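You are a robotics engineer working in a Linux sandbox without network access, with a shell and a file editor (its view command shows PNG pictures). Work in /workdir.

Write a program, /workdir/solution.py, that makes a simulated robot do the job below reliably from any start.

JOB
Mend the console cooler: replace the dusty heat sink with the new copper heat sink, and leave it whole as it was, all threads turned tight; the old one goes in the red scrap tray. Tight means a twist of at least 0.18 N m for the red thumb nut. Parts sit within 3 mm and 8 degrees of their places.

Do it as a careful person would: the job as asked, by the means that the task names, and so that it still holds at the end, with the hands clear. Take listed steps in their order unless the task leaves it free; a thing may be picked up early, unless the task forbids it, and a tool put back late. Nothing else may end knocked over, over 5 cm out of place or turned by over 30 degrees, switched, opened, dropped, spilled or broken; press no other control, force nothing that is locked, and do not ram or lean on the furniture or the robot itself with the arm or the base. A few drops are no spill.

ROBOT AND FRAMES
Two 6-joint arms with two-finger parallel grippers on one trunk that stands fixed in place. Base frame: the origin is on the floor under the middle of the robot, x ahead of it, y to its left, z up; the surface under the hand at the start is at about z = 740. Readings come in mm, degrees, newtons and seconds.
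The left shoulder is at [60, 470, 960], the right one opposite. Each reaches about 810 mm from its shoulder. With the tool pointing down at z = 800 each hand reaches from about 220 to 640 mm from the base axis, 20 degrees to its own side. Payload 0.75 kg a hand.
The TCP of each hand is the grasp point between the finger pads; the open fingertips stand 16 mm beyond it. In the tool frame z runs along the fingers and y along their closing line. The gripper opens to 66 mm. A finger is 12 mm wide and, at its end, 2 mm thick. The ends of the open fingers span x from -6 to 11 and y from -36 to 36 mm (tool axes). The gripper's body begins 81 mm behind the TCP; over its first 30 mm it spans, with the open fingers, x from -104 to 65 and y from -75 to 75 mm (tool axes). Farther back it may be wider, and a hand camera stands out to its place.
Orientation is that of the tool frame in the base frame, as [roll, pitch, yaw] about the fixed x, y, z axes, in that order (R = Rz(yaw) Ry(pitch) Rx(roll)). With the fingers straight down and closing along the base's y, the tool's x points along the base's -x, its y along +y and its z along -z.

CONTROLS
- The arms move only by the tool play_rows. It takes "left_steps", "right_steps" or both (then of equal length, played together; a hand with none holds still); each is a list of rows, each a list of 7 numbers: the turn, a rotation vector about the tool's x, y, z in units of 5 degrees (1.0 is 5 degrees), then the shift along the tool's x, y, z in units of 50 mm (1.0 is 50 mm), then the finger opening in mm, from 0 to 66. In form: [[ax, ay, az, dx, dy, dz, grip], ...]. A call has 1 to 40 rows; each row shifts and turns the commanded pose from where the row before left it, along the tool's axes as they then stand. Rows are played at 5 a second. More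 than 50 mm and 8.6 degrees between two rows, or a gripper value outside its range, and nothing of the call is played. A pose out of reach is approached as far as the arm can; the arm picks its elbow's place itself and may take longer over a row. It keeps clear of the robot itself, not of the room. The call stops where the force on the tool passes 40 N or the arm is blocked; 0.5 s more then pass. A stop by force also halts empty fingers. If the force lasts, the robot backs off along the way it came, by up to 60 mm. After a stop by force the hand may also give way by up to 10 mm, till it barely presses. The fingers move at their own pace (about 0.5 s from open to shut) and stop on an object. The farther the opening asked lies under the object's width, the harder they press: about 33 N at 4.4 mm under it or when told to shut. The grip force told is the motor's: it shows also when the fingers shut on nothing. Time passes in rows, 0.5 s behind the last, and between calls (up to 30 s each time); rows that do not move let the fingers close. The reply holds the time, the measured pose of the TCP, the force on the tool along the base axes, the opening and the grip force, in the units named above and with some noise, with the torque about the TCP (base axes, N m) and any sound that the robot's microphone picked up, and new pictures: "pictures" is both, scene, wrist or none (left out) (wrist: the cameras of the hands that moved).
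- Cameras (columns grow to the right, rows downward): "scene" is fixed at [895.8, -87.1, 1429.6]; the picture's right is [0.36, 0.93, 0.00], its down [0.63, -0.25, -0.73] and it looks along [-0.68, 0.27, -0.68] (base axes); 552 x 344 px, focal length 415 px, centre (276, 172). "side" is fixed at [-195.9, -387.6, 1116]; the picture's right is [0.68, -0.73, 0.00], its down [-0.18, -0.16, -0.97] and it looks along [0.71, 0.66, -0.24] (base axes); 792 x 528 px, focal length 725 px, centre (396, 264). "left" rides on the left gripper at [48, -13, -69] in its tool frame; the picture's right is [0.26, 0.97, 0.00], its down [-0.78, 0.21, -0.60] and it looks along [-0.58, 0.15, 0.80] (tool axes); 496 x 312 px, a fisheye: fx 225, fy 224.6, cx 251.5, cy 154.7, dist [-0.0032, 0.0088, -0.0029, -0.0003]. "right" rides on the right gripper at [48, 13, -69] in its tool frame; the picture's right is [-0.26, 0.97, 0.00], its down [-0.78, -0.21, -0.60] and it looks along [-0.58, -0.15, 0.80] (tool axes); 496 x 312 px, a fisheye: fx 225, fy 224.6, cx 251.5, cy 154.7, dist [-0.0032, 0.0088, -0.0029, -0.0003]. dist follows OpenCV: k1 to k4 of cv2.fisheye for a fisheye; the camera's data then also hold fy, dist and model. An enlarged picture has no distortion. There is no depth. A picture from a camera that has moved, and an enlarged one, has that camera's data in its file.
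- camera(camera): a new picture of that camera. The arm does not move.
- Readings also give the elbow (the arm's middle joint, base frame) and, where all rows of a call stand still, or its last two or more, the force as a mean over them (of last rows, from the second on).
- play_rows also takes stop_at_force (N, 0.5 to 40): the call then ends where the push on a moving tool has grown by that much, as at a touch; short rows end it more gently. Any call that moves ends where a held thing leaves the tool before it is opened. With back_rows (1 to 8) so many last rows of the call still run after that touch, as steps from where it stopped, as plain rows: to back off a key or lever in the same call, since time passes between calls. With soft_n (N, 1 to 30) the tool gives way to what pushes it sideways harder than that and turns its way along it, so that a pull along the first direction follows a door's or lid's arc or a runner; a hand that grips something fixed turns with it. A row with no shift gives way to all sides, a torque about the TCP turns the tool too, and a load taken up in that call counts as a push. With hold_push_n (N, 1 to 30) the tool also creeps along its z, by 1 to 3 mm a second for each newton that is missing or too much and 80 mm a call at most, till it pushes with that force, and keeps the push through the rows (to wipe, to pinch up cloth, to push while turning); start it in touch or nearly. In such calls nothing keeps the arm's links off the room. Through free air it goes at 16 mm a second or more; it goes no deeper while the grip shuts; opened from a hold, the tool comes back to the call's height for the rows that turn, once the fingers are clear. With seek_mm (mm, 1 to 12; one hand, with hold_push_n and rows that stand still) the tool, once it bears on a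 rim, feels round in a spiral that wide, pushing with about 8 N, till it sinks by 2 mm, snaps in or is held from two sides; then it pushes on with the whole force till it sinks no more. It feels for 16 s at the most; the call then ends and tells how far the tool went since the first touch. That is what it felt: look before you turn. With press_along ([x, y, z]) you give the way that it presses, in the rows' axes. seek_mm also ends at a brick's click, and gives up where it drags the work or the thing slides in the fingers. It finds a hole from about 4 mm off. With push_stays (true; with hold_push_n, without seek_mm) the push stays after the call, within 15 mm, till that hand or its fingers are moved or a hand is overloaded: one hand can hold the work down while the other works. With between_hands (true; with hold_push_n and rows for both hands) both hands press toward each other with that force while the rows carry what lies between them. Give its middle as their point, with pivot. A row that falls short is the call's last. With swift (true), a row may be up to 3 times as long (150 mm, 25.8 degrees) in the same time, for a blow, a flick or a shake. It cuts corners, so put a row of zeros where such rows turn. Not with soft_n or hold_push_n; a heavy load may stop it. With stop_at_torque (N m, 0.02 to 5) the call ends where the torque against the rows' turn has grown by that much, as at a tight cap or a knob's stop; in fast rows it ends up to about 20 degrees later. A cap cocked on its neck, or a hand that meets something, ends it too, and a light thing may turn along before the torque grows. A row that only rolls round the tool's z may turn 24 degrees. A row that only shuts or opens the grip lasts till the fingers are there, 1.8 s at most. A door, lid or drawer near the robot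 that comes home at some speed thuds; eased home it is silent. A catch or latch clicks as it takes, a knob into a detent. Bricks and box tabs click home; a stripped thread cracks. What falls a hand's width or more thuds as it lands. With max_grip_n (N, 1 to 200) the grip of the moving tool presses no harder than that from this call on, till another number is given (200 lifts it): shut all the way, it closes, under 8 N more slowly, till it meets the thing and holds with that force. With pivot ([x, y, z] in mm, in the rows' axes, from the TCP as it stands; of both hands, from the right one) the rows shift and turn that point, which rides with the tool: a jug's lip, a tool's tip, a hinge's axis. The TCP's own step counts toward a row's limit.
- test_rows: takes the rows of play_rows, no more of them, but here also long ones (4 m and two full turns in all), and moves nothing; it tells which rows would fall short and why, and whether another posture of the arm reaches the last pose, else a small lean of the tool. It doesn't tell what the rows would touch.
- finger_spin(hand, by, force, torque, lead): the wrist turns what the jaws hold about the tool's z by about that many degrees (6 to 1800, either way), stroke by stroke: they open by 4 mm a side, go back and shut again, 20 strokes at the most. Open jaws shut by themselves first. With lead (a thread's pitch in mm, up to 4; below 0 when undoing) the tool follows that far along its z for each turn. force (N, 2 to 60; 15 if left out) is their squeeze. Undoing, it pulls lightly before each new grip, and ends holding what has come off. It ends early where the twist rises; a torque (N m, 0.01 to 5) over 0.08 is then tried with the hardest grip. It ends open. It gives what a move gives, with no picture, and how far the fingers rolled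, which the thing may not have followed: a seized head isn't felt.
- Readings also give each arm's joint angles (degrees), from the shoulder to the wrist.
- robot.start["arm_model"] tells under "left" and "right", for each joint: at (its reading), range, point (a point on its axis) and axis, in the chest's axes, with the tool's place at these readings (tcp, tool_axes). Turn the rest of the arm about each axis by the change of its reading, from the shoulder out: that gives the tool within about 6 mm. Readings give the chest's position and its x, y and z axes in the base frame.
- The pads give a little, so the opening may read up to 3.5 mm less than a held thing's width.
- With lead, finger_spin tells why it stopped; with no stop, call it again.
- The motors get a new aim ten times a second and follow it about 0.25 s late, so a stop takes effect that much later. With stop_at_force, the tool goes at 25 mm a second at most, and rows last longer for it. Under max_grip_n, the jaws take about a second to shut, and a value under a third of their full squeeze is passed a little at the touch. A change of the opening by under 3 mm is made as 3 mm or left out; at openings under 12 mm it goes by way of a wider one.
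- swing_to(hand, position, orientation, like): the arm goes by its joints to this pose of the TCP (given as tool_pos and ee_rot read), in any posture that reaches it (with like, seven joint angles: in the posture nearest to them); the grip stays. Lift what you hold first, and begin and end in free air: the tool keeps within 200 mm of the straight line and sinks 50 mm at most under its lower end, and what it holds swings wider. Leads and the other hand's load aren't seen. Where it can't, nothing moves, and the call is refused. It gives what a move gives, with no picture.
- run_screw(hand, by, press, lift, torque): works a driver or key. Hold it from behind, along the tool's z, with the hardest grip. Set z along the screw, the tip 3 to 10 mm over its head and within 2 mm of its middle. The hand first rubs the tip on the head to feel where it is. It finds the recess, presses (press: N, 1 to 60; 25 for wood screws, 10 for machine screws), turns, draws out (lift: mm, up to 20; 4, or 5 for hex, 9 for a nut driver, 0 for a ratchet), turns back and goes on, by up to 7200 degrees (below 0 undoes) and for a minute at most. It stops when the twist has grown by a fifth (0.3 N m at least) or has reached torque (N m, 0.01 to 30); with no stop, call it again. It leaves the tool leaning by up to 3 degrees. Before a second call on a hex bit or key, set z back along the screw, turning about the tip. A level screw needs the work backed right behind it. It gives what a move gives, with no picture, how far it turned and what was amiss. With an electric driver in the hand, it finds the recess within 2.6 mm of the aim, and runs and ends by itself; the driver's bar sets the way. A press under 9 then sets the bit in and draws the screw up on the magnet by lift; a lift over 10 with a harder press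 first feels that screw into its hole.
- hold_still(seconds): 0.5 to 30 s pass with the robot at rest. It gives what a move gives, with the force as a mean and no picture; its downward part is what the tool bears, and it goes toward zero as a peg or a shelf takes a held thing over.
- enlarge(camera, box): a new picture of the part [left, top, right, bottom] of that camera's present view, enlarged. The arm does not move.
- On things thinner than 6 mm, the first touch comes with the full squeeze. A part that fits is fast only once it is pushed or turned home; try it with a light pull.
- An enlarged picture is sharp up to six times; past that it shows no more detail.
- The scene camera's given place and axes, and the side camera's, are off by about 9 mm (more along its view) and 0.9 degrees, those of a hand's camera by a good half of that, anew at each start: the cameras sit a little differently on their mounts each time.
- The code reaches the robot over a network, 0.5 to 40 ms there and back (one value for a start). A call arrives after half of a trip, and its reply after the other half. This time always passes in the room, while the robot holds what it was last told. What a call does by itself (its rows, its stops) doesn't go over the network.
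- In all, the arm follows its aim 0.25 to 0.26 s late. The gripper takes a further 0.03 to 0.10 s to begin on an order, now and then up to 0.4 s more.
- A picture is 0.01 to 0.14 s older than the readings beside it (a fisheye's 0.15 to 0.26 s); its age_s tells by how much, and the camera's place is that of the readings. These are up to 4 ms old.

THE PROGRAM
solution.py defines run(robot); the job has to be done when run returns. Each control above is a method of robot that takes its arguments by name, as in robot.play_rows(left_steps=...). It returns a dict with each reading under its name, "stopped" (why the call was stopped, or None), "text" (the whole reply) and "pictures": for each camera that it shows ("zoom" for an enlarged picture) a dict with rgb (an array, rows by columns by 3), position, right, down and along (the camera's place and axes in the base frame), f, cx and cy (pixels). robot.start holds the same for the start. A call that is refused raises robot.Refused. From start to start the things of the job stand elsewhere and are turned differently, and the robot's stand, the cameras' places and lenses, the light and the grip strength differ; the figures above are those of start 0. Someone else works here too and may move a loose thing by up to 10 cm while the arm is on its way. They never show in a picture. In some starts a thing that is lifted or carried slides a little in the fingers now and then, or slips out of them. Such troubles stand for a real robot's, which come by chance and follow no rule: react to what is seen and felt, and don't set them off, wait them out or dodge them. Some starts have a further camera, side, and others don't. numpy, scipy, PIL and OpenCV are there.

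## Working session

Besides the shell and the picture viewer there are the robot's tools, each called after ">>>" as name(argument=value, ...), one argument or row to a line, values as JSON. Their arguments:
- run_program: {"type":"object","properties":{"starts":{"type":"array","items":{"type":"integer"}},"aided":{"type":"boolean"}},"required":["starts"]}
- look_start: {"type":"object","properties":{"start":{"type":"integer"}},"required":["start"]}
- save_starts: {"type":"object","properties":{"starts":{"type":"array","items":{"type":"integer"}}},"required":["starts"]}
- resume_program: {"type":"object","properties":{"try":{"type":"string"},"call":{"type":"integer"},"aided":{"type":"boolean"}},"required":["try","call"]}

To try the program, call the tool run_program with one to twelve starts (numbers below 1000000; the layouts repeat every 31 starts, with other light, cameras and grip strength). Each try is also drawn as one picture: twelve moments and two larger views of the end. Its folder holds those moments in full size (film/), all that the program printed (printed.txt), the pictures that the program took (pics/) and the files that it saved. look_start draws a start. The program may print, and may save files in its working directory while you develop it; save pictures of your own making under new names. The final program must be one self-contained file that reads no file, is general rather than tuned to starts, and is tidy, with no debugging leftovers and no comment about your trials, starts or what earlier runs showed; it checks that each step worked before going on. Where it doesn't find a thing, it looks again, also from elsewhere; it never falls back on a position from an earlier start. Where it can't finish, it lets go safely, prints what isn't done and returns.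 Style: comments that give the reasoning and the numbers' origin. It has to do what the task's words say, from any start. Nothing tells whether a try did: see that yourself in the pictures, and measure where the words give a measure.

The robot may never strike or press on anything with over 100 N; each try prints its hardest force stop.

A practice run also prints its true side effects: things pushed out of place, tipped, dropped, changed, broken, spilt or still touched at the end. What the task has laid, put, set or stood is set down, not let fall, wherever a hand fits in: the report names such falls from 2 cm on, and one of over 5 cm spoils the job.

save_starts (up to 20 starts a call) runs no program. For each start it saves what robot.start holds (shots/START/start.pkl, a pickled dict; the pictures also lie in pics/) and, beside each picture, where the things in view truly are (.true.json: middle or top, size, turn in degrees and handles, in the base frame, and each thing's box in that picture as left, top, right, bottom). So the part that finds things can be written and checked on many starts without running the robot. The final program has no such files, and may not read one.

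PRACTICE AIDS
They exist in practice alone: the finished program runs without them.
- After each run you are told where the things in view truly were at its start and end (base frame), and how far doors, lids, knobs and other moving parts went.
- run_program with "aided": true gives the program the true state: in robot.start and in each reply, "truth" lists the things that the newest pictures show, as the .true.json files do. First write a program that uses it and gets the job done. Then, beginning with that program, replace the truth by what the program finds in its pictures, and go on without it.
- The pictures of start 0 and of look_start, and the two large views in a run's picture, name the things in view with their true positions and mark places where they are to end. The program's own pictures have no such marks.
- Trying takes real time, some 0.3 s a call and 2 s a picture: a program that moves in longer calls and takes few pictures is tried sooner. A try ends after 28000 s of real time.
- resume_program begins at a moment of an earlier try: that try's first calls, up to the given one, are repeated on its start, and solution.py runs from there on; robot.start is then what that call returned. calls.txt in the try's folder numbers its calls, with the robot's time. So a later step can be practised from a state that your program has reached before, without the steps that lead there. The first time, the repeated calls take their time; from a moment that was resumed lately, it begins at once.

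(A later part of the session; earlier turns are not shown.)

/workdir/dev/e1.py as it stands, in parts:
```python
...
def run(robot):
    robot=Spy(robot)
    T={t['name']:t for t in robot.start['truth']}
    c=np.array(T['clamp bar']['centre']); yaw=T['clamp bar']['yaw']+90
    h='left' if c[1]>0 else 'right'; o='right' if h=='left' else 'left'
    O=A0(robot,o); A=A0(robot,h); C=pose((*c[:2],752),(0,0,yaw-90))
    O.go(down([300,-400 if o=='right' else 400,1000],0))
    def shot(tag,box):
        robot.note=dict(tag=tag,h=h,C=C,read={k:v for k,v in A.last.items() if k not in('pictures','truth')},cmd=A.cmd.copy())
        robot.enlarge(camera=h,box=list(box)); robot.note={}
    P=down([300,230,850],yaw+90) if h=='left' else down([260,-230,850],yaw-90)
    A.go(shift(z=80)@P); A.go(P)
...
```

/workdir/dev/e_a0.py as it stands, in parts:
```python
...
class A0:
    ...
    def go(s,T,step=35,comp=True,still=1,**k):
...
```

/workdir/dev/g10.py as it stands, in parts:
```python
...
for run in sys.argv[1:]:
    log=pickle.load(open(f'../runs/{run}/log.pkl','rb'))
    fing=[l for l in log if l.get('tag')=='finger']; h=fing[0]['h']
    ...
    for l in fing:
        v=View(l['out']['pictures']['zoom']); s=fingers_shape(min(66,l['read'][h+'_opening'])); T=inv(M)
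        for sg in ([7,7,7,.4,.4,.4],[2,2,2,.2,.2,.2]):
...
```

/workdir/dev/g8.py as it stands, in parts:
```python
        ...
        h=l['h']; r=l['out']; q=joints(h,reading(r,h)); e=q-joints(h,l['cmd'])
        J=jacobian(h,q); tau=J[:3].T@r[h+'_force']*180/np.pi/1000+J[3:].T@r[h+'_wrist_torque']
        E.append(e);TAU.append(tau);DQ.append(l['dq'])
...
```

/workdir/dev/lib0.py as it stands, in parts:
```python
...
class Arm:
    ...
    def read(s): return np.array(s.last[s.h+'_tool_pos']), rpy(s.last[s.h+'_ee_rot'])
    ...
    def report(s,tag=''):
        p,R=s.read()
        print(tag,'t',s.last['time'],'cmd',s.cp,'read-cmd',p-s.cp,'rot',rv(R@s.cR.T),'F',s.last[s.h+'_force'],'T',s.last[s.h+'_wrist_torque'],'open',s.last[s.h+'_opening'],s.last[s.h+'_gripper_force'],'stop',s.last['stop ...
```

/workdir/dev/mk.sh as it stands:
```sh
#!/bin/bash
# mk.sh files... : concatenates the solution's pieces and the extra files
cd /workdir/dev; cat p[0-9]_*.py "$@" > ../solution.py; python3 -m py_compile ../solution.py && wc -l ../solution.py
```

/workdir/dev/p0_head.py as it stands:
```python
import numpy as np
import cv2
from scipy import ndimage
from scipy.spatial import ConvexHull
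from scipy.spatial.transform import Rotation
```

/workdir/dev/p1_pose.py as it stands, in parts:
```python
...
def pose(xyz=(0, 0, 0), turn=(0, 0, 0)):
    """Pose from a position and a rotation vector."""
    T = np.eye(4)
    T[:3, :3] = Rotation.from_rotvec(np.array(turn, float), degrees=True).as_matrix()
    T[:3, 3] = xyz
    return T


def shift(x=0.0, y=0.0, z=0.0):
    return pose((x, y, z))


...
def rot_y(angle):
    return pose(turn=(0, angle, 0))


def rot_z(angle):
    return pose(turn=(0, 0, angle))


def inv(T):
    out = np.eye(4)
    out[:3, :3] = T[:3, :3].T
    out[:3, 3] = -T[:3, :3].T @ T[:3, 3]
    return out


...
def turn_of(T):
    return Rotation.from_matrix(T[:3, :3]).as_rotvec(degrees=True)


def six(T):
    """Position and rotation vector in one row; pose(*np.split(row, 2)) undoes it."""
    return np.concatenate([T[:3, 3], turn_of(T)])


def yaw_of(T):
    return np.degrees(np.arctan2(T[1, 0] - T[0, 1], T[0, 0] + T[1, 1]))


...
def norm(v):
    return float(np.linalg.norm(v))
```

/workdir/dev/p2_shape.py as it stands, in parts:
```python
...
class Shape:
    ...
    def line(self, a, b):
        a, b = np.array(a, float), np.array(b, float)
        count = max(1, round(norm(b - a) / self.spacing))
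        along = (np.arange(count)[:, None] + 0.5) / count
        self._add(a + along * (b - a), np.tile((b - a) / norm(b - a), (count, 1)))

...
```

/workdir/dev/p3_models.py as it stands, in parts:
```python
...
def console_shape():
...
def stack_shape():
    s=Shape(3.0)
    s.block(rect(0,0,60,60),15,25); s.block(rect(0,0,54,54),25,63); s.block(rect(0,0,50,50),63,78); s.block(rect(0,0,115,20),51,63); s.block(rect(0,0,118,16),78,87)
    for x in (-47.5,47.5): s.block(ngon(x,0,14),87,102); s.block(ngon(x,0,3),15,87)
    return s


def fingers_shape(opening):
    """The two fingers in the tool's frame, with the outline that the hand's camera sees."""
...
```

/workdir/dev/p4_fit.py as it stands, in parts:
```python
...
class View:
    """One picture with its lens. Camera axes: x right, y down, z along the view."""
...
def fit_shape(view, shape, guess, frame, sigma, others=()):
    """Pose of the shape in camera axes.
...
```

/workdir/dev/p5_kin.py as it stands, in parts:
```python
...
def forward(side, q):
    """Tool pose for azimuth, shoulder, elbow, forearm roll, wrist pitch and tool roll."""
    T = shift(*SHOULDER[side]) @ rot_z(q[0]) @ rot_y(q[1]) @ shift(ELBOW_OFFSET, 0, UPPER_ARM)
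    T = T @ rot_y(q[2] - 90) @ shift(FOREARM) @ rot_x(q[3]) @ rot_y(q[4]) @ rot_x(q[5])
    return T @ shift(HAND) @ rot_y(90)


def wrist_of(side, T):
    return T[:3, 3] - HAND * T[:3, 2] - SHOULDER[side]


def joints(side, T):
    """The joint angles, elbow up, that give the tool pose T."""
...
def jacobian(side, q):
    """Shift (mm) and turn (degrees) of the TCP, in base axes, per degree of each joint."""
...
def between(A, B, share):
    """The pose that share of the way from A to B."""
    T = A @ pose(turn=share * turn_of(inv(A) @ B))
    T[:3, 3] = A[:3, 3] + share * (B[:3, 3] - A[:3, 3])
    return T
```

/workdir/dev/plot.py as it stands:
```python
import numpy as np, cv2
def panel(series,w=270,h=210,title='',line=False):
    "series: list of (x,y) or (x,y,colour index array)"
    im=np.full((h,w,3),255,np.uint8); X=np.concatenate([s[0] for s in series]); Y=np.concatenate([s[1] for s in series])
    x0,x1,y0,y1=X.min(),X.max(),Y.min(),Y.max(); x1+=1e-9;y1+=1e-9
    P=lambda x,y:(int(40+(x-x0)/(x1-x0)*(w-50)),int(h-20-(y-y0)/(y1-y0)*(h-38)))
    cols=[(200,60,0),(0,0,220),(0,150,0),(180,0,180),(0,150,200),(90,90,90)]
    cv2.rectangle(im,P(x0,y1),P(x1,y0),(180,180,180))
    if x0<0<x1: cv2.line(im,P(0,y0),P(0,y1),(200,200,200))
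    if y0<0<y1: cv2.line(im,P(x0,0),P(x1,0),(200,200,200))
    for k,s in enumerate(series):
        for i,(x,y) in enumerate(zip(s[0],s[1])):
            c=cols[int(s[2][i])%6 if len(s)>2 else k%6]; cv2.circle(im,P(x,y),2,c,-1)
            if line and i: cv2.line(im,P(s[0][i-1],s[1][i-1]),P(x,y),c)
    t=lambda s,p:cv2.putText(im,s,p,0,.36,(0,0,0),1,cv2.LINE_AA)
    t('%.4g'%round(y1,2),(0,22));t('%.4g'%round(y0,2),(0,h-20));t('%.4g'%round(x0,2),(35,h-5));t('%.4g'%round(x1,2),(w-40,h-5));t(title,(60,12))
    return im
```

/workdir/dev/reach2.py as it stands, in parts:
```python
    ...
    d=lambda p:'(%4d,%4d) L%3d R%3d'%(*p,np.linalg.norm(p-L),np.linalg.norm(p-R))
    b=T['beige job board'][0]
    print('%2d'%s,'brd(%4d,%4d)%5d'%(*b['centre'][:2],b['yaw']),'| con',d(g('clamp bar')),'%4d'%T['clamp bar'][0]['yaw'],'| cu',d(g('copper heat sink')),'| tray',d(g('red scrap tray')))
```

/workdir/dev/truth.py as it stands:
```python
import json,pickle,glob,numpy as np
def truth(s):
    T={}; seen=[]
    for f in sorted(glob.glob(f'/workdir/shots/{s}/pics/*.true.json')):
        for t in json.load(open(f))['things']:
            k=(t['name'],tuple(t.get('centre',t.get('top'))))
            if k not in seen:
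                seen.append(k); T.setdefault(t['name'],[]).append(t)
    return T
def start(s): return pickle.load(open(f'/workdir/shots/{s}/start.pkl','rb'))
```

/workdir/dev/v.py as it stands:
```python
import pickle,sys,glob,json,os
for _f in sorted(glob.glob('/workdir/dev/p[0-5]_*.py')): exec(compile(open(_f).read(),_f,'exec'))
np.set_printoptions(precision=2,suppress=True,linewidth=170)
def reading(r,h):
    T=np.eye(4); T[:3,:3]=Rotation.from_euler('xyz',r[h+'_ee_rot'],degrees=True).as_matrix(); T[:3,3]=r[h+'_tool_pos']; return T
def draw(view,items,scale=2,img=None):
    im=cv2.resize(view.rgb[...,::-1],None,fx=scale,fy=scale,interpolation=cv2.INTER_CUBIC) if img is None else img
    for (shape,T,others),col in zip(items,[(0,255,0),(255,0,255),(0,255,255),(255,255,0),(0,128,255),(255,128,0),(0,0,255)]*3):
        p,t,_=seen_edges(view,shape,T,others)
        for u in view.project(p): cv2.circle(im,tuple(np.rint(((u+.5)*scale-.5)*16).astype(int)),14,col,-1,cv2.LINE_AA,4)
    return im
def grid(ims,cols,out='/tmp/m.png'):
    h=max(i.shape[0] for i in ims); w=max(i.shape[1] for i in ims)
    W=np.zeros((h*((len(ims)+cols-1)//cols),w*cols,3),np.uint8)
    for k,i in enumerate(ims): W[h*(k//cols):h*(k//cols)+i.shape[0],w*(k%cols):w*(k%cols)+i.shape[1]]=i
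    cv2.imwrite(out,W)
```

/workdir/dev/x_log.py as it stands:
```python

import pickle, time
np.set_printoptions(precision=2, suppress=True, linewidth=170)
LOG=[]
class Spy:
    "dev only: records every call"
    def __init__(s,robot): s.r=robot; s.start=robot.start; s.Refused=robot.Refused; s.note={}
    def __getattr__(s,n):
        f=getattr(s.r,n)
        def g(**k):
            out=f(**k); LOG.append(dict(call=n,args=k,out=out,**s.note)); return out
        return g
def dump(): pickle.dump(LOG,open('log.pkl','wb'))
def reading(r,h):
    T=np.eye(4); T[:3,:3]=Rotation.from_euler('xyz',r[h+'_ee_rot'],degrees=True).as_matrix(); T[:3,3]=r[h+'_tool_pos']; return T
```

View /tmp/m.png

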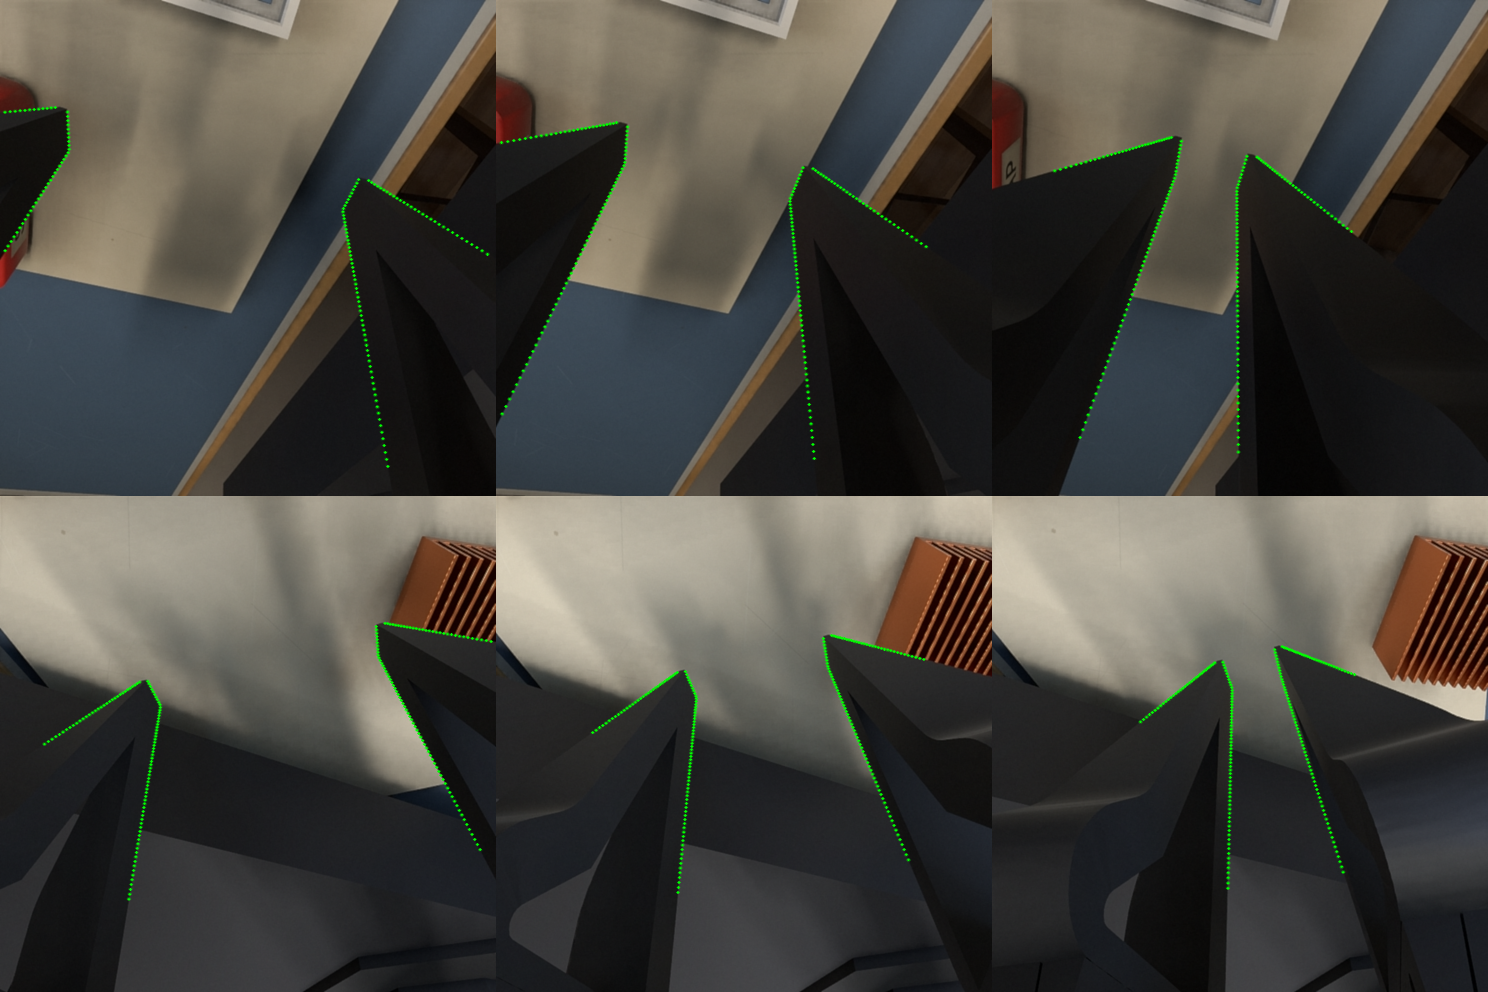

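```bash
cd /workdir/dev; cat > g11.py <<'E'
from v import *
from scipy.optimize import least_squares
OUT=pickle.load(open('/tmp/poses.pkl','rb'))
def lever(h,q):
    "horizontal levers (m) of the hand about shoulder, elbow, wrist"
    T=forward(h,q); J=jacobian(h,q); return -J[2]*180/np.pi/1000
for run,D in OUT.items():
  for mode in ('off','off+sag','off+sag+play'):
    for d in D: d['q']=joints(d['h'],d['tool']); d['lv']=lever(d['h'],d['q'])
    e0=np.mean([d['e'] for d in D],0)
    def res(x):
        out=[]
        for d in D:
            q=d['q']+x[:6]
            if 'sag' in mode: q=q+x[15:21]*d['lv']
            if 'play' in mode: q=q+x[21:27]*(d['e']-e0)
            tool=forward(d['h'],q); M=d['M']@pose(x[6:9],x[9:12]); C=d['C']@pose((x[12],x[13],0),(0,0,x[14]))
            meas=C@inv(d['T'])@inv(M)
            out+=list(np.r_[meas[:3,3]-tool[:3,3],turn_of(meas@inv(tool))*3])
        return np.r_[out,x[:6]/5,x[6:9]/1,x[9:12]/.5,x[12:15]/.7,x[15:21]/10,x[21:27]/2]
    r=least_squares(res,np.zeros(27)); x=r.x; R=r.fun[:6*len(D)].reshape(-1,6)/[1,1,1,3,3,3]
    print(run,mode,'rms',R.std(0),'max',np.abs(R).max(0)); print('   off',x[:6],'mount',x[6:12],'C',x[12:15],'sag',x[15:21],'play',x[21:27])
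E
python3 g11.py
```

```text
007_start0 off rms [0.62 0.53 0.72 0.12 0.24 0.07] max [1.9  1.16 1.72 0.31 0.6  0.2 ]
   off [ 1.21 -0.21  0.38 -3.39 -0.33  1.53] mount [-0.29 -0.42 -0.16 -0.21  0.06  0.15] C [1.56 1.12 0.2 ] sag [0. 0. 0. 0. 0. 0.] play [0. 0. 0. 0. 0. 0.]
007_start0 off+sag rms [0.64 0.54 0.69 0.13 0.24 0.07] max [1.95 1.11 1.83 0.32 0.6  0.2 ]
   off [ 1.21 -0.42  0.45 -3.38 -0.33  1.52] mount [-0.29 -0.49 -0.09 -0.19  0.07  0.15] C [1.4  1.   0.21] sag [-0.    0.36 -0.03  0.1  -0.84  0.  ] play [0. 0. 0. 0. 0. 0.]
007_start0 off+sag+play rms [0.64 0.5  0.7  0.14 0.24 0.07] max [1.97 1.09 1.89 0.33 0.6  0.2 ]
   off [ 1.21 -0.42  0.63 -3.37 -0.35  1.46] mount [-0.4  -0.45 -0.11 -0.21  0.03  0.16] C [1.33 0.94 0.24] sag [ 0.    0.33 -0.54  0.32 -0.61  0.  ] play [-0.03  0.01  0.06 -0.14 -0.03 -0.1 ]
007_start1 off rms [0.4  0.28 0.53 0.1  0.12 0.04] max [0.72 0.57 1.28 0.2  0.21 0.11]
   off [-0.25  0.16 -0.14  0.97 -0.14 -0.33] mount [-0.23 -0.26  0.45  0.03  0.04  0.1 ] C [-1.04 -0.08  0.26] sag [0. 0. 0. 0. 0. 0.] play [0. 0. 0. 0. 0. 0.]
007_start1 off+sag rms [0.4  0.3  0.47 0.11 0.12 0.04] max [0.75 0.62 0.97 0.24 0.2  0.11]
   off [-0.25 -0.21  0.1   0.97 -0.13 -0.32] mount [-0.22 -0.41  0.66  0.05  0.04  0.1 ] C [-0.75 -0.05  0.25] sag [-0.    0.62 -0.58  0.4   0.14  0.  ] play [0. 0. 0. 0. 0. 0.]
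007_start1 off+sag+play rms [0.4  0.31 0.47 0.11 0.12 0.04] max [0.84 0.61 1.   0.24 0.21 0.09]
   off [-0.25 -0.21  0.14  0.97 -0.14 -0.33] mount [-0.22 -0.36  0.66  0.05  0.04  0.1 ] C [-0.73 -0.05  0.26] sag [ 0.    0.61 -0.7   0.43  0.24 -0.  ] play [-0.05 -0.01 -0.01 -0.04 -0.04 -0.01]
```

```bash
cd /workdir/dev; cat > p6_arm.py <<'E'


# ---------------------------------------------------------------------------
# One arm: moving it exactly in spite of friction and of wrong joint zeros
# ---------------------------------------------------------------------------

# Friction lets each joint trail its aim. Reading minus aim, in degrees, while the joint turns
# up (first row) and down (second row), as measured; each arm refines its own copy as it goes.
LAG = np.array([[-0.1, -0.25, -0.5, 0.0, -0.2, -0.1],
                [0.2, 1.25, 0.2, 0.3, 0.3, 0.3]])
OPEN = 66.0


class Trouble(Exception):
    """A step that did not work."""


class Arm:
    def __init__(self, robot, side):
        self.robot, self.side = robot, side
        self.zeros = np.zeros(6)            # true joint angles minus read ones
        self.lag = LAG.copy()
        self.grip = OPEN
        self.take(robot.start)
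        self.aim = self.read.copy()         # the commanded pose, from which the next row starts
        self.mount = inv(self.read) @ View(robot.start['pictures'][side]).told

    def take(self, reply):
        self.reply = reply
        self.read = shift(*reply[self.side + '_tool_pos'])
        self.read[:3, :3] = Rotation.from_euler(
            'xyz', reply[self.side + '_ee_rot'], degrees=True).as_matrix()
        self.read_q = joints(self.side, self.read)
        self.opening = reply[self.side + '_opening']

    def lose_aim(self):
        """After a call that moved the aim by itself: it lies within the friction's band."""
        self.aim = forward(self.side, self.read_q - self.lag.mean(0))

    @property
    def tool(self):
        return forward(self.side, self.read_q + self.zeros)

    @property
    def camera(self):
        return self.tool @ self.mount

    def play(self, aims, still=0, **options):
        """Plays rows through the aims. True if all of them ran."""
        rows = []
        for aim in aims:
            start, whole = self.aim, six(inv(self.aim) @ aim)
            count = int(max(norm(whole[:3]) / 49, norm(whole[3:]) / 8.5)) + 1
            for k in range(count):
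                stage = between(start, aim, (k + 1) / count)
                step, self.aim = six(inv(self.aim) @ stage), stage
                rows.append([*(step[3:] / 5).tolist(), *(step[:3] / 50).tolist(), self.grip])
        rows += [[0.0] * 6 + [self.grip]] * still
        for k in range(0, len(rows), 40):
            self.take(self.robot.play_rows(**{self.side + '_steps': rows[k:k + 40]}, **options))
            if self.reply['stopped']:
                self.lose_aim()
                return False
        return True

    def move(self, *poses, step=30.0, free=True, **options):
        """Moves the true tool along straight lines through the poses, step mm a row.

        Each joint's aim leads by its lag, so that the tool itself keeps to the line. A move
        through free air tells what the lags are.
        """
        here, q = self.tool, self.read_q
        lag = q - joints(self.side, self.aim)
        aims, run = [], np.zeros(6)
        for T in poses:
            # The tool's roll goes by its joint, which cannot pass its stop.
            q0, q1 = joints(self.side, here), joints(self.side, T)
            count = int(max(norm(T[:3, 3] - here[:3, 3]) / step,
                            np.abs(q1 - q0).max() / min(7.0, step))) + 1
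            for share in np.arange(1, count + 1) / count:
                stage = between(here @ rot_z(-q0[5]), T @ rot_z(-q1[5]), share)
                stage = stage @ rot_z(q0[5] + share * (q1[5] - q0[5]))
                change = joints(self.side, stage) - self.zeros - q
                q = q + change
                run = np.where(run * change > 0, run + change, change)
                lag = np.where(np.abs(run) < 0.03, lag, np.where(run > 0, *self.lag))
                aims.append(forward(self.side, q - lag))
            here = T
        done = self.play(aims, **options)
        if done and free:
            miss = np.where(np.abs(run) < 0.03, 0, self.read_q - q)
            self.lag += miss * np.where([run > 0, run < 0], 0.7, 0.3)
        return done

    def settle(self, T, within=0.6, tries=8):
        """Creeps up to a pose. A degree counts as a millimetre, which it is 57 mm out."""
        for _ in range(tries):
            if norm(six(inv(T) @ self.tool)) < within or not self.move(T, step=4):
                break
        return norm(six(inv(T) @ self.tool))

    def set_grip(self, opening, **options):
        self.grip = float(opening)
        return self.play([], still=2, **options)

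    def picture(self, box=None):
        """A picture of the hand's camera, enlarged to the box. Its pose is the calibrated one."""
        if box is None:
            view = View(self.robot.camera(camera=self.side)['pictures'][self.side])
        else:
            view = View(self.robot.enlarge(camera=self.side, box=list(box))['pictures']['zoom'])
        view.pose = self.camera
        return view
E
cat > e3.py <<'E'
from scipy.optimize import least_squares
def down(p,yaw): return shift(*p)@rot_z(yaw)@rot_y(180)
def calibrate(A,C):
    con=console_shape(); st=stack_shape(); D=[]
    for k,(x,y,z,yw,ln) in enumerate(((0,-20,190,90,0),(-50,0,215,0,0),(60,-20,170,180,0),(0,-70,160,90,-10))):
        W=C@down((x,y,z),yw)@rot_y(ln)
        if abs(joints(A.side,W)[5])>170 or norm(wrist_of(A.side,W))>597: continue
        A.move(W,still=1)
        if k==0:
            v=A.picture((130,50,370,290)); T=inv(A.mount); s=fingers_shape(min(66,A.opening))
            for sg in ([7,7,7,.4,.4,.4],[2,2,2,.2,.2,.2]):
                f=fit_shape(v,s,T,T@shift(*A.mount[:3,3]),sg); T=f.T
            A.mount=inv(T); print('mount',A.mount[:3,3],f.share)
        v=A.picture((90,0,402,312)); T=inv(v.pose)@C; fr=inv(v.pose)@shift(*A.tool[:3,3])
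        for sg in ([8,8,8,2.5,2.5,2.5],[3,3,3,1,1,1]):
            f=fit_shape(v,con,T,fr,sg,[(st,T,1.0),(fingers_shape(66),inv(A.mount),2)]); T=f.T
        print('cal',f.share,f.count); D.append((A.read_q,T))
    def res(x):
        out=[]
        for q,T in D:
            tool=forward(A.side,q+x[:6]); meas=C@inv(T)@inv(A.mount@pose(x[6:9],x[9:12]))
            meas=C@pose(x[12:15],(0,0,x[15]))@inv(C)@meas
            out+=list(np.r_[meas[:3,3]-tool[:3,3],turn_of(meas@inv(tool))*3])
        return np.r_[out,x[:6]/5,x[6:9]/1,x[9:12]/.5,x[12:15]/.7,x[15]/.7]
    r=least_squares(res,np.zeros(16)); x=r.x; print('fit',x,np.abs(r.fun).max())
    A.zeros=x[:6]; A.mount=A.mount@pose(x[6:9],x[9:12]); return C@pose(x[12:15],(0,0,x[15]))
def rep(A,tag,T=None):
    r=A.reply; h=A.side
    print(tag,'t',r['time'],'' if T is None else six(inv(T)@A.tool),'F',r[h+'_force'],'T',r[h+'_wrist_torque'],'open',r[h+'_opening'],r[h+'_gripper_force'],r['stopped'] or '')
def extra(A): print('   TEXT',[l for l in A.reply['text'].split('\n') if not l.startswith(('left_','right_','chest','time'))])
def run(robot):
    robot=Spy(robot)
    try: work(robot)
    finally: dump()
def work(robot):
    T={t['name']:t for t in robot.start['truth']}
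    c=np.array(T['clamp bar']['centre']); yaw=T['clamp bar']['yaw']
    h='left' if c[1]>0 else 'right'; o='right' if h=='left' else 'left'
    O=Arm(robot,o); A=Arm(robot,h); C=pose((*c[:2],752),(0,0,yaw))
    O.move(down([300,-400 if o=='right' else 400,1000],0))
    C=calibrate(A,C)
    B=pose((*T['beige job board']['centre'][:2],752),(0,0,T['beige job board']['yaw']))
    def shot(tag,box=(110,10,390,290)):
        robot.note=dict(tag=tag,h=h,C=C,cam=A.camera,tool=A.tool,opening=A.opening,mount=A.mount); A.picture(box); robot.note={}
    print(robot.test_rows(**{h+'_steps':[[0,0,0,0,0,0,66]]})['text'])
    for i,sx in enumerate((-47.5,47.5)):
        G=C@down((sx,0,106),0 if h=='right' else 180)
        A.move(shift(z=40)@G); rep(A,'hover',shift(z=40)@G); print('settle',A.settle(shift(z=40)@G)); shot('nut hover')
        A.set_grip(40); A.move(G,step=8); rep(A,'down',G); print('settle',A.settle(G)); shot('nut down')
        for k in range(4):
            A.take(robot.finger_spin(hand=h,by=-1800,lead=-1.0,force=20)); A.lose_aim(); rep(A,'spin',G); extra(A)
            if A.opening<30: break
        shot('nut spun')
        A.grip=0.0; A.move(shift(z=40)@A.tool,step=8); rep(A,'lift'); shot('nut held')
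        P=B@down((-290+40*i,-90,19),yaw_of(inv(B)@G@rot_y(180)))
        A.move(shift(z=110)@P,shift(z=20)@P); A.settle(shift(z=10)@P); shot('nut held over board'); A.move(shift(z=-2)@P,step=3,free=False); rep(A,'set',P)
        A.set_grip(40); A.move(shift(z=30)@P,step=8); A.set_grip(66); shot('nut parked'); A.move(shift(z=150)@P)
        print([ (t['centre'],t['tilt']) for t in robot.camera(camera='scene')['truth'] if 'nut' in t['name']])
E
./mk.sh x_log.py e3.py
```

```text
629 ../solution.py
```

>>> run_program(
  starts=[0],
  aided=true,
)

```text
start 0: the program ran to its end; ended at 319 s after 95 calls; force stops 0; side effects: none; picture: runs/009_start0/film.png
truly, at the start (base frame, mm): open games console middle [369.0, 101.0, 801.0], turned -86.0 degrees; copper heat sink middle [449.0, -75.0, 768.0], turned -17.0 degrees; blue air collar middle [374.0, 102.0, 813.0], turned -86.0 degrees; processor fan middle [374.0, 102.0, 822.0], turned -86.0 degrees; clamp bar middle [374.0, 102.0, 834.0], turned -86.0 degrees; red thumb nut middle [371.0, 149.0, 846.0], turned -86.0 degrees; red thumb nut middle [377.0, 54.0, 846.0], turned -86.0 degrees; dusty heat sink middle [374.0, 102.0, 787.0], turned -86.0 degrees; scrap tray top [416.0, 305.0, 756.0], turned -91.0 degrees; beige job board middle [356.0, 62.0, 746.0], turned -91.0 degrees; console cooler leaflet middle [635.0, 13.0, 873.0], turned -102.0 degrees; red scrap tray middle [416.0, 305.0, 766.0], turned -91.0 degrees
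truly, at the end (base frame, mm): open games console middle [365.0, 118.0, 801.0], turned -82.0 degrees; copper heat sink middle [449.0, -75.0, 768.0], turned -17.0 degrees; blue air collar middle [370.0, 118.0, 813.0], turned -81.0 degrees; processor fan middle [371.0, 118.0, 822.0], turned -81.0 degrees; clamp bar middle [370.0, 119.0, 834.0], turned -82.0 degrees; red thumb nut middle [363.0, 166.0, 847.0], turned 10.0 degrees; red thumb nut middle [377.0, 71.0, 846.0], turned -82.0 degrees; dusty heat sink middle [370.0, 118.0, 787.0], turned -82.0 degrees; scrap tray top [417.0, 305.0, 756.0], turned -91.0 degrees; red scrap tray middle [417.0, 305.0, 766.0], turned -91.0 degrees; beige job board middle [357.0, 62.0, 746.0], turned -91.0 degrees
mount [ 44.91  -3.94 -56.36] 0.9735249947573614
cal 0.8974717109393768 770
cal 0.898211730880328 867
cal 0.8817221552143961 789
cal 0.9014208102923262 500
fit [ 1.14 -0.68  1.05 -3.31 -0.62  1.72 -0.14  0.    0.12 -0.04  0.09  0.12  0.19  0.14  0.06 -0.04] 0.7944104479432639
every row is in reach
hover t 23.1 [-0.78  0.68 -1.93  0.06 -0.28  0.05] F [-6.9, 7.9, -1.2] T [-0.1, -0.18, -0.07] open 66.0 0.0 
settle 1.5210526277221612
down t 32.0 [ 2.71  0.76 -1.38  0.41  0.51  0.08] F [1.9, -1.7, 3.2] T [0.21, 0.07, -0.04] open 40.0 0.0 
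settle 0.6405042814984054
spin t 128.7 [ 0.14 -0.18  6.12  0.9   1.92 16.33] F [0.4, -0.2, -0.5] T [-0.01, 0.0, 0.0] open 66.0 0.0 it turns too hard, or the strokes slip, at about 0.33 N m
   TEXT ['fingers rolled: -11.0', 'strokes: 3', 'stopped: it turns too hard, or the strokes slip, at about 0.33 N m']
spin t 201.3 [ -3.3   -8.16  22.56  -1.38   1.64 -10.04] F [0.2, -0.8, 1.9] T [0.1, 0.14, 0.04] open 66.0 0.1 
   TEXT ['fingers rolled: -82.0', 'strokes: 5']
spin t 261.5 [  7.68   3.43  28.35  -2.59   1.54 -13.85] F [-0.1, -3.5, 2.8] T [0.18, 0.1, -0.27] open 37.6 33.0 the grip shut on nothing
   TEXT ['fingers rolled: -5.0', 'strokes: 1', 'stopped: the grip shut on nothing']
spin t 263.6 [  7.78   3.33  28.35  -2.57   1.64 -13.66] F [1.1, -4.8, 3.5] T [0.23, 0.07, -0.21] open 37.6 20.5 the jaws are shut, and hold nothing
   TEXT ['fingers rolled: 0.0', 'strokes: 0', 'stopped: the jaws are shut, and hold nothing']
lift t 265.8  F [0.4, 0.1, -4.8] T [0.06, 0.01, -0.01] open 0.0 25.8 
set t 276.8 [-1.66  1.58  2.85 -0.45 -0.4   0.14] F [0.7, -0.1, 3.9] T [0.08, 0.2, 0.02] open 0.0 26.1 
[([365.0, 164.0, 847.0], 0), ([381.0, 69.0, 846.0], 0)]
hover t 285.0 [-2.66 -8.46  6.62 -0.52 -1.01  0.16] F [-7.8, 9.9, -2.0] T [-0.16, -0.09, -0.01] open 66.0 0.1 
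settle 2.7688510131307456
down t 294.5 [ 0.17 -2.62 -2.7   0.26  0.28 -0.32] F [1.7, -2.8, 3.2] T [0.13, 0.15, 0.0] open 40.0 0.1 
settle 0.4742505799583722
spin t 300.2 [ 4.36 -1.02 -2.16  0.28  0.7   0.47] F [0.2, 0.0, -1.1] T [-0.17, -0.11, 0.01] open 0.0 3.5 the grip shut on nothing
   TEXT ['fingers rolled: 0.0', 'strokes: 0', 'stopped: the grip shut on nothing']
lift t 302.0  F [0.5, -0.7, -4.9] T [-0.2, -0.08, 0.01] open 0.0 2.5 
set t 313.6 [-2.04  1.09  1.63 -0.11 -0.4  -0.19] F [-4.1, 3.4, 3.1] T [0.12, 0.19, 0.07] open 0.0 3.3 
[([363.0, 166.0, 847.0], 0), ([377.0, 71.0, 846.0], 0)]
```

```bash
cd /workdir/dev; cat > ls_log.py <<'E'
from v import *
log=pickle.load(open(sys.argv[1]+'/log.pkl','rb'))
ims=[]
for i,l in enumerate(log):
    if l.get('tag') and (len(sys.argv)<4 or any(t in l['tag'] for t in sys.argv[3:])) and l['out'].get('pictures'):
        im=list(l['out']['pictures'].values())[0]['rgb'][...,::-1].copy(); cv2.putText(im,'%d %s'%(i,l['tag']),(4,14),0,.5,(0,255,255),1,cv2.LINE_AA); ims.append(im)
grid(ims,int(sys.argv[2])); print(len(ims))
E
python3 ls_log.py ../runs/009_start0 4 down spun hover; python3 - <<'E'
import pickle
log=pickle.load(open('/workdir/runs/009_start0/log.pkl','rb'))
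for l in log:
    if l['call']=='finger_spin': print(l['args'],l['out']['text'].replace('\n',' | ')[:330],[ (k,v) for k,v in l['out'].items() if not k.startswith(('left','right','text','truth','chest'))])
E
```

```text
6
{'hand': 'left', 'by': -1800, 'lead': -1.0, 'force': 20} time: 128.7 | left_tool_pos: [373.8, 147.4, 851.5] | left_ee_rot: [-177.5, 0.7, -103.5] | left_force: [0.4, -0.2, -0.5] | left_mean force: [0.31, -0.68, -0.19] | left_wrist_torque: [-0.01, 0.0, 0.0] | left_opening: 66.0 | left_gripper_force: 0.0 | left_joint angles: [46.7, 26.1, 0.0, 94.4, -2.3, 57.8, 124.3] | left_elbow: [187.1 [('stopped', 'it turns too hard, or the strokes slip, at about 0.33 N m'), ('time', 128.7), ('fingers rolled', -11.0), ('strokes', 3), ('pictures', {})]
{'hand': 'left', 'by': -1800, 'lead': -1.0, 'force': 20} time: 201.3 | left_tool_pos: [381.3, 151.6, 834.7] | left_ee_rot: [-179.3, 0.2, -77.2] | left_force: [0.2, -0.8, 1.9] | left_mean force: [0.89, -1.02, 2.24] | left_wrist_torque: [0.1, 0.14, 0.04] | left_opening: 66.0 | left_gripper_force: 0.1 | left_joint angles: [45.1, 28.9, 0.0, 93.1, -0.8, 57.8, 148.3] | left_elbow: [198.8, 3 [('stopped', None), ('time', 201.3), ('fingers rolled', -82.0), ('strokes', 5), ('pictures', {})]
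{'hand': 'left', 'by': -1800, 'lead': -1.0, 'force': 20} time: 261.5 | left_tool_pos: [370.3, 139.9, 828.7] | left_ee_rot: [179.6, 0.3, -73.4] | left_force: [-0.1, -3.5, 2.8] | left_mean force: [-1.85, -2.13, 2.01] | left_wrist_torque: [0.18, 0.1, -0.27] | left_opening: 37.6 | left_gripper_force: 33.0 | left_joint angles: [46.7, 30.0, 0.0, 92.5, 0.3, 57.9, 153.0] | left_elbow: [198.0, [('stopped', 'the grip shut on nothing'), ('time', 261.5), ('fingers rolled', -5.0), ('strokes', 1), ('pictures', {})]
{'hand': 'left', 'by': -1800, 'lead': -1.0, 'force': 20} time: 263.6 | left_tool_pos: [370.4, 139.8, 828.7] | left_ee_rot: [179.6, 0.2, -73.6] | left_force: [1.1, -4.8, 3.5] | left_mean force: [-0.07, -4.21, 3.16] | left_wrist_torque: [0.23, 0.07, -0.21] | left_opening: 37.6 | left_gripper_force: 20.5 | left_joint angles: [46.7, 30.0, 0.0, 92.5, 0.3, 57.8, 152.8] | left_elbow: [198.0, [('stopped', 'the jaws are shut, and hold nothing'), ('time', 263.6), ('fingers rolled', 0.0), ('strokes', 0), ('pictures', {})]
{'hand': 'left', 'by': -1800, 'lead': -1.0, 'force': 20} time: 300.2 | left_tool_pos: [380.4, 48.7, 859.5] | left_ee_rot: [-177.2, 1.2, -86.9] | left_force: [0.2, 0.0, -1.1] | left_mean force: [-2.97, 4.22, -0.14] | left_wrist_torque: [-0.17, -0.11, 0.01] | left_opening: 0.0 | left_gripper_force: 3.5 | left_joint angles: [53.8, 40.8, 0.0, 66.6, -3.1, 72.1, 147.8] | left_elbow: [201.9, [('stopped', 'the grip shut on nothing'), ('time', 300.2), ('fingers rolled', 0.0), ('strokes', 0), ('pictures', {})]
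```

View /tmp/m.png

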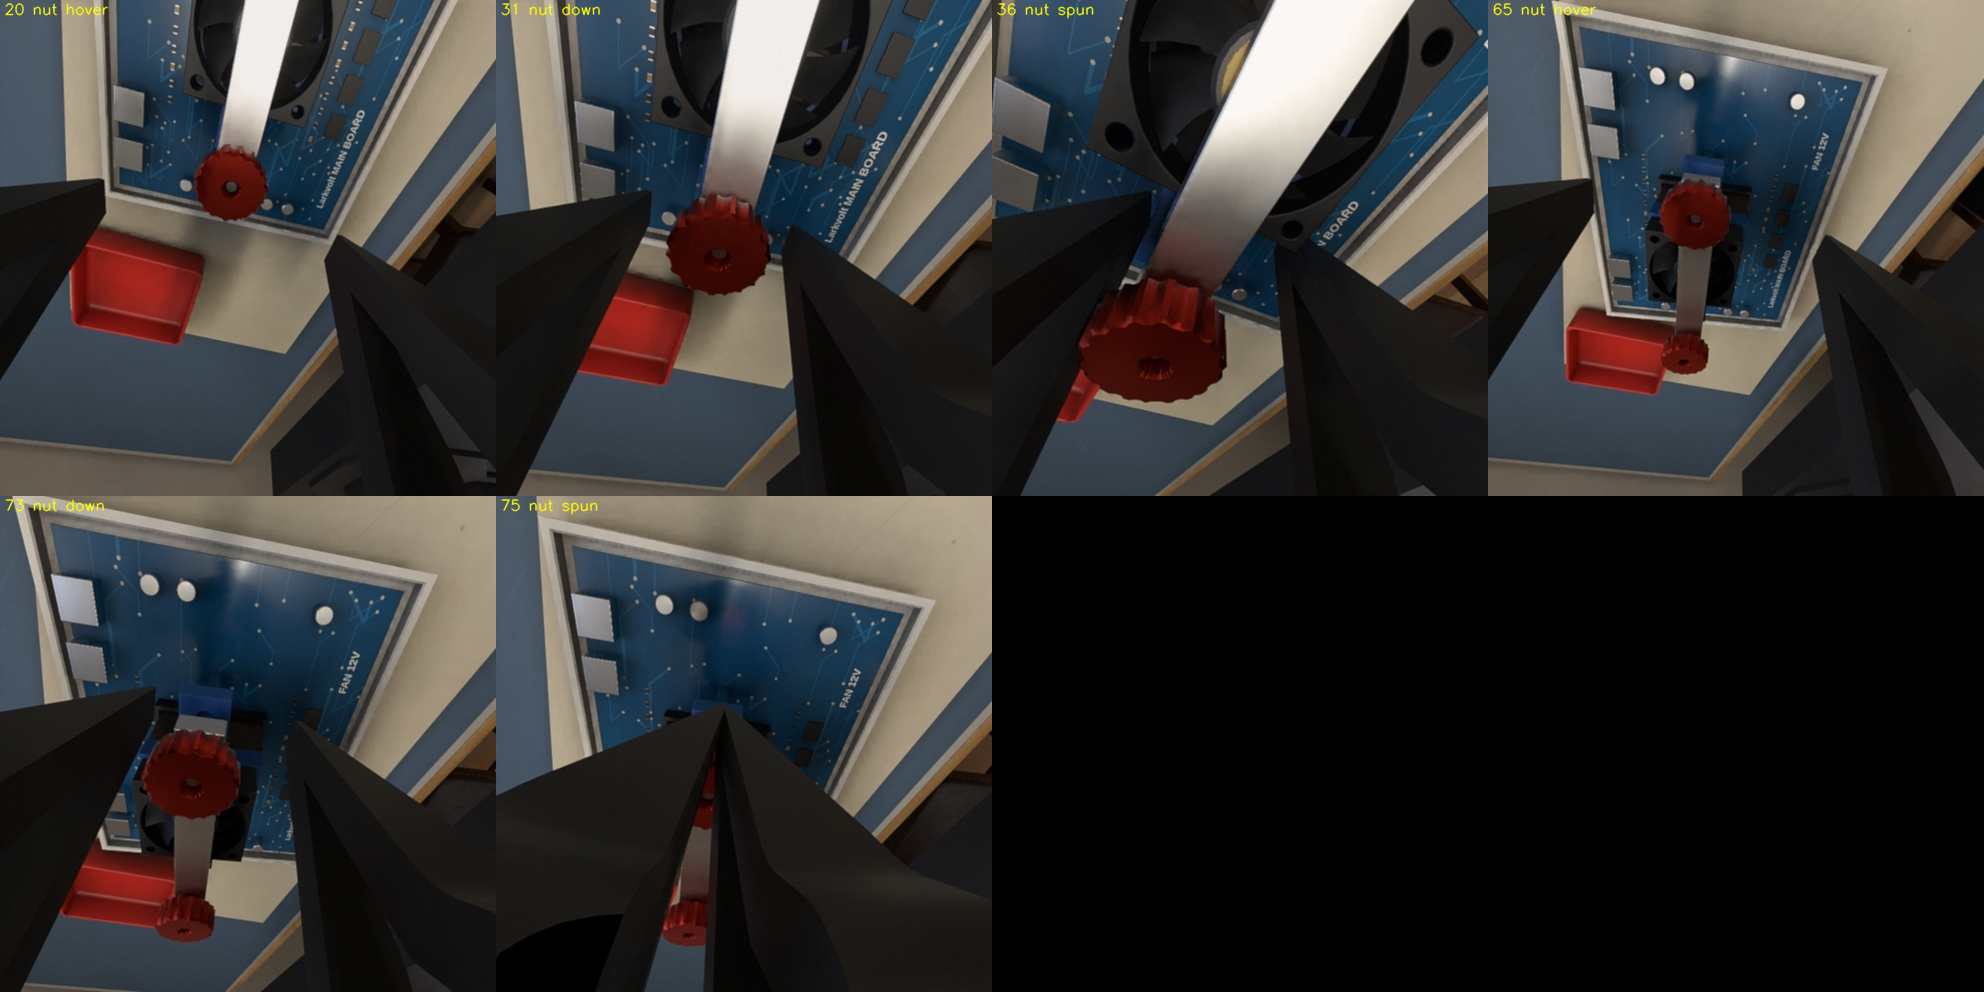

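```bash
cd /workdir/dev; cat > g12.py <<'E'
from v import *
log=pickle.load(open(sys.argv[1]+'/log.pkl','rb')); h=sys.argv[2]; a,b=int(sys.argv[3]),int(sys.argv[4])
aim=None
import truth
aim=reading(truth.start(int(sys.argv[1].split('start')[1])),h); pq=None;pa=None
for i,l in enumerate(log[:b]):
    if l['call']=='play_rows' and h+'_steps' in l['args']:
        for r in l['args'][h+'_steps']: aim=aim@pose(np.array(r[3:6])*50,np.array(r[:3])*5)
        q=joints(h,reading(l['out'],h)); qa=joints(h,aim)
        if i>=a: print(i,len(l['args'][h+'_steps']),'daim',qa-pa,'dq',q-pq,'lag',q-qa,l['out'][h+'_tool_pos'])
        pq,pa=q,qa
E
python3 g12.py ../runs/009_start0 left 10 31
```

```text
11 12 daim [ 14.23   5.77  -5.23  -6.83   4.73 -73.13] dq [ 13.8    4.36  -5.1   -6.51   5.27 -72.64] lag [-0.29 -0.28 -0.15  0.5   0.62  0.35] [373.6, 148.9, 900.1]
12 1 daim [ 0.07  0.15  0.29 -0.17 -0.14  0.68] dq [-0.01  0.22  0.02 -0.1  -0.04  0.12] lag [-0.37 -0.21 -0.43  0.58  0.73 -0.2 ] [373.2, 148.8, 898.3]
13 1 daim [ 0.08 -0.    0.02 -0.1  -0.28  0.02] dq [ 0.32  0.09 -0.15 -0.37 -0.05  0.05] lag [-0.12 -0.12 -0.6   0.31  0.96 -0.17] [374.7, 149.1, 898.2]
14 1 daim [-0.51 -1.32  0.13  0.28 -0.25 -0.03] dq [-0.05 -0.01  0.07  0.09 -0.77  0.2 ] lag [ 0.34  1.19 -0.66  0.11  0.44  0.05] [376.2, 147.3, 898.0]
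15 1 daim [-0.11 -0.06  0.08  0.09  0.26 -0.57] dq [-0.25 -0.06  0.04  0.15  0.05 -0.41] lag [ 0.2   1.18 -0.7   0.17  0.23  0.21] [374.9, 146.5, 898.3]
16 1 daim [ 0.46 -0.02  0.05 -0.02  0.25  0.64] dq [-0.   -0.1   0.1  -0.   -0.01  0.1 ] lag [-0.26  1.1  -0.65  0.19 -0.03 -0.33] [374.6, 146.8, 898.6]
17 1 daim [ 0.06  1.37 -0.43 -0.02  0.26  0.06] dq [ 0.03  0.17 -0.06  0.15  0.54  0.09] lag [-0.29 -0.1  -0.28  0.36  0.25 -0.3 ] [374.0, 148.6, 897.6]
18 1 daim [ 0.04 -1.39  0.42 -0.15 -0.31 -0.01] dq [ 0.16  0.06 -0.16 -0.18  0.35  0.44] lag [-0.17  1.35 -0.85  0.32  0.91  0.15] [374.2, 149.4, 897.9]
19 1 daim [-0.48 -0.1   0.13  0.02 -0.36 -0.54] dq [ 0.03 -0.22  0.21 -0.05 -0.2  -0.15] lag [ 0.35  1.23 -0.78  0.26  1.08  0.54] [374.1, 149.6, 898.6]
21 2 daim [0. 0. 0. 0. 0. 0.] dq [-0.07 -0.03 -0.    0.08 -0.02 -0.1 ] lag [ 0.28  1.2  -0.79  0.34  1.06  0.44] [374.0, 149.3, 898.9]
22 6 daim [-0.09  4.73  2.97 -0.01 -6.54 -0.21] dq [-0.36  3.2   3.08 -0.03 -7.14 -0.4 ] lag [ 0.02 -0.34 -0.68  0.32  0.46  0.24] [373.3, 144.9, 859.2]
23 1 daim [ 0.55  0.17 -0.5   0.02  0.69  0.72] dq [0.34 0.26 0.06 0.01 0.31 0.35] lag [-0.19 -0.25 -0.12  0.31  0.08 -0.13] [374.0, 148.2, 856.9]
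24 1 daim [-0.37 -0.02 -0.12  0.01  0.15 -0.62] dq [ 0.01  0.07 -0.06 -0.04  0.27  0.03] lag [ 0.18 -0.16 -0.06  0.27  0.19  0.52] [373.5, 148.7, 856.6]
25 1 daim [-0.04 -1.44 -0.08  0.15 -0.42 -0.12] dq [ 0.    0.04 -0.05  0.09 -0.05 -0.14] lag [ 0.23  1.32 -0.04  0.2   0.57  0.5 ] [374.0, 148.6, 856.5]
26 1 daim [-0.05 -0.09 -0.04 -0.18  0.   -0.02] dq [-0.   -0.23 -0.02 -0.11 -0.18 -0.05] lag [ 0.27  1.18 -0.01  0.27  0.38  0.47] [374.5, 147.5, 858.4]
27 1 daim [-0.04  1.53 -0.03  0.17  0.39  0.02] dq [-0.01  0.   -0.01 -0.09  0.07  0.03] lag [ 0.3  -0.35  0.01  0.01  0.07  0.49] [374.1, 147.4, 858.4]
28 1 daim [-0.04  0.07 -0.02  0.11  0.08 -0.01] dq [-0.01  0.18 -0.06  0.11  0.32 -0.05] lag [ 0.33 -0.24 -0.02  0.    0.3   0.45] [373.6, 148.4, 857.3]
29 1 daim [-0.03 -1.52  0.02  0.04 -0.49  0.61] dq [-0.07 -0.03  0.1   0.2  -0.34  0.13] lag [ 0.3   1.25  0.05  0.17  0.45 -0.02] [374.1, 147.9, 857.1]
30 1 daim [ 0.03 -0.04 -0.01 -0.25  0.39 -0.62] dq [-0.07 -0.04 -0.15 -0.03  0.36 -0.54] lag [ 0.2   1.25 -0.1   0.39  0.42  0.06] [373.5, 147.7, 858.1]
```

```bash
cd /workdir/dev; cat > e4.py <<'E'
def run(robot):
    robot=Spy(robot)
    h='left'; O=A0(robot,'right'); A=A0(robot,h)
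    O.go(down([300,-400,1000],0))
    W=down([340,150,960],0); A.go(W)
    def tag(t): robot.note=dict(tag=t,h=h)
    d=np.array([1,.6,1,1,-1.6,1])
    for name,prof,still,n in (('.03',[.03],0,40),('.1',[.1],0,30),('.3',[.3],0,20),('1',[1],0,12),('1still',[1],4,12),('decel',[.5,.25,.12,.06,.03,.02,.01],0,12)):
      for sg in (1,-1):
        tag('pre'); A.play([forward(h,joints(h,A.cmd)+sg*d*k) for k in (1,2,3,3.5)])
        tag(name+str(sg))
        for i in range(n):
            q=joints(h,A.cmd); A.play([forward(h,q+sg*d*k) for k in np.cumsum(prof)],still)
    dump()
E
cat p0_head.py p1_pose.py p5_kin.py x_log.py e_a0.py e4.py > ../solution.py
cat > g13.py <<'E'
from v import *
from plot import panel
log=pickle.load(open(sys.argv[1]+'/log.pkl','rb')); D={}
for l in log:
    if l.get('tag','pre')=='pre': continue
    h=l['h']; r=l['out']; q=joints(h,reading(r,h)); D.setdefault(l['tag'],[]).append(np.r_[q-joints(h,l['cmd']),reading(r,h)[:3,3]-l['cmd'][:3,3]])
for k,E in D.items():
    E=np.array(E); E=E[len(E)//5:]; n=np.arange(len(E)); R=E-np.array([np.polyval(np.polyfit(n,e,1),n) for e in E.T]).T
    print('%8s'%k,'mean',E.mean(0)[:6],'sd',R.std(0),'ac',((R[1:]*R[:-1]).mean(0)/R.var(0))[:6])
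E
```

```text
(no output)
```

>>> run_program(
  starts=[0],
  aided=true,
)

```text
start 0: the program ran to its end; ended at 255 s after 266 calls; force stops 0; side effects: none; picture: runs/010_start0/film.png
truly, at the start (base frame, mm): open games console middle [369.0, 101.0, 801.0], turned -86.0 degrees; copper heat sink middle [449.0, -75.0, 768.0], turned -17.0 degrees; blue air collar middle [374.0, 102.0, 813.0], turned -86.0 degrees; processor fan middle [374.0, 102.0, 822.0], turned -86.0 degrees; clamp bar middle [374.0, 102.0, 834.0], turned -86.0 degrees; red thumb nut middle [371.0, 149.0, 846.0], turned -86.0 degrees; red thumb nut middle [377.0, 54.0, 846.0], turned -86.0 degrees; dusty heat sink middle [374.0, 102.0, 787.0], turned -86.0 degrees; scrap tray top [416.0, 305.0, 756.0], turned -91.0 degrees; beige job board middle [356.0, 62.0, 746.0], turned -91.0 degrees; console cooler leaflet middle [635.0, 13.0, 873.0], turned -102.0 degrees; red scrap tray middle [416.0, 305.0, 766.0], turned -91.0 degrees
truly, at the end (base frame, mm): open games console middle [369.0, 101.0, 801.0], turned -86.0 degrees; copper heat sink middle [449.0, -75.0, 768.0], turned -17.0 degrees; blue air collar middle [374.0, 102.0, 813.0], turned -86.0 degrees; processor fan middle [374.0, 102.0, 822.0], turned -86.0 degrees; clamp bar middle [374.0, 102.0, 834.0], turned -86.0 degrees; red thumb nut middle [371.0, 149.0, 846.0], turned -86.0 degrees; red thumb nut middle [377.0, 54.0, 846.0], turned -86.0 degrees; dusty heat sink middle [374.0, 102.0, 787.0], turned -86.0 degrees; scrap tray top [416.0, 305.0, 756.0], turned -91.0 degrees; beige job board middle [356.0, 62.0, 746.0], turned -91.0 degrees; red scrap tray middle [416.0, 305.0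, 766.0], turned -91.0 degrees; console cooler leaflet middle [635.0, 13.0, 873.0], turned -102.0 degrees
```

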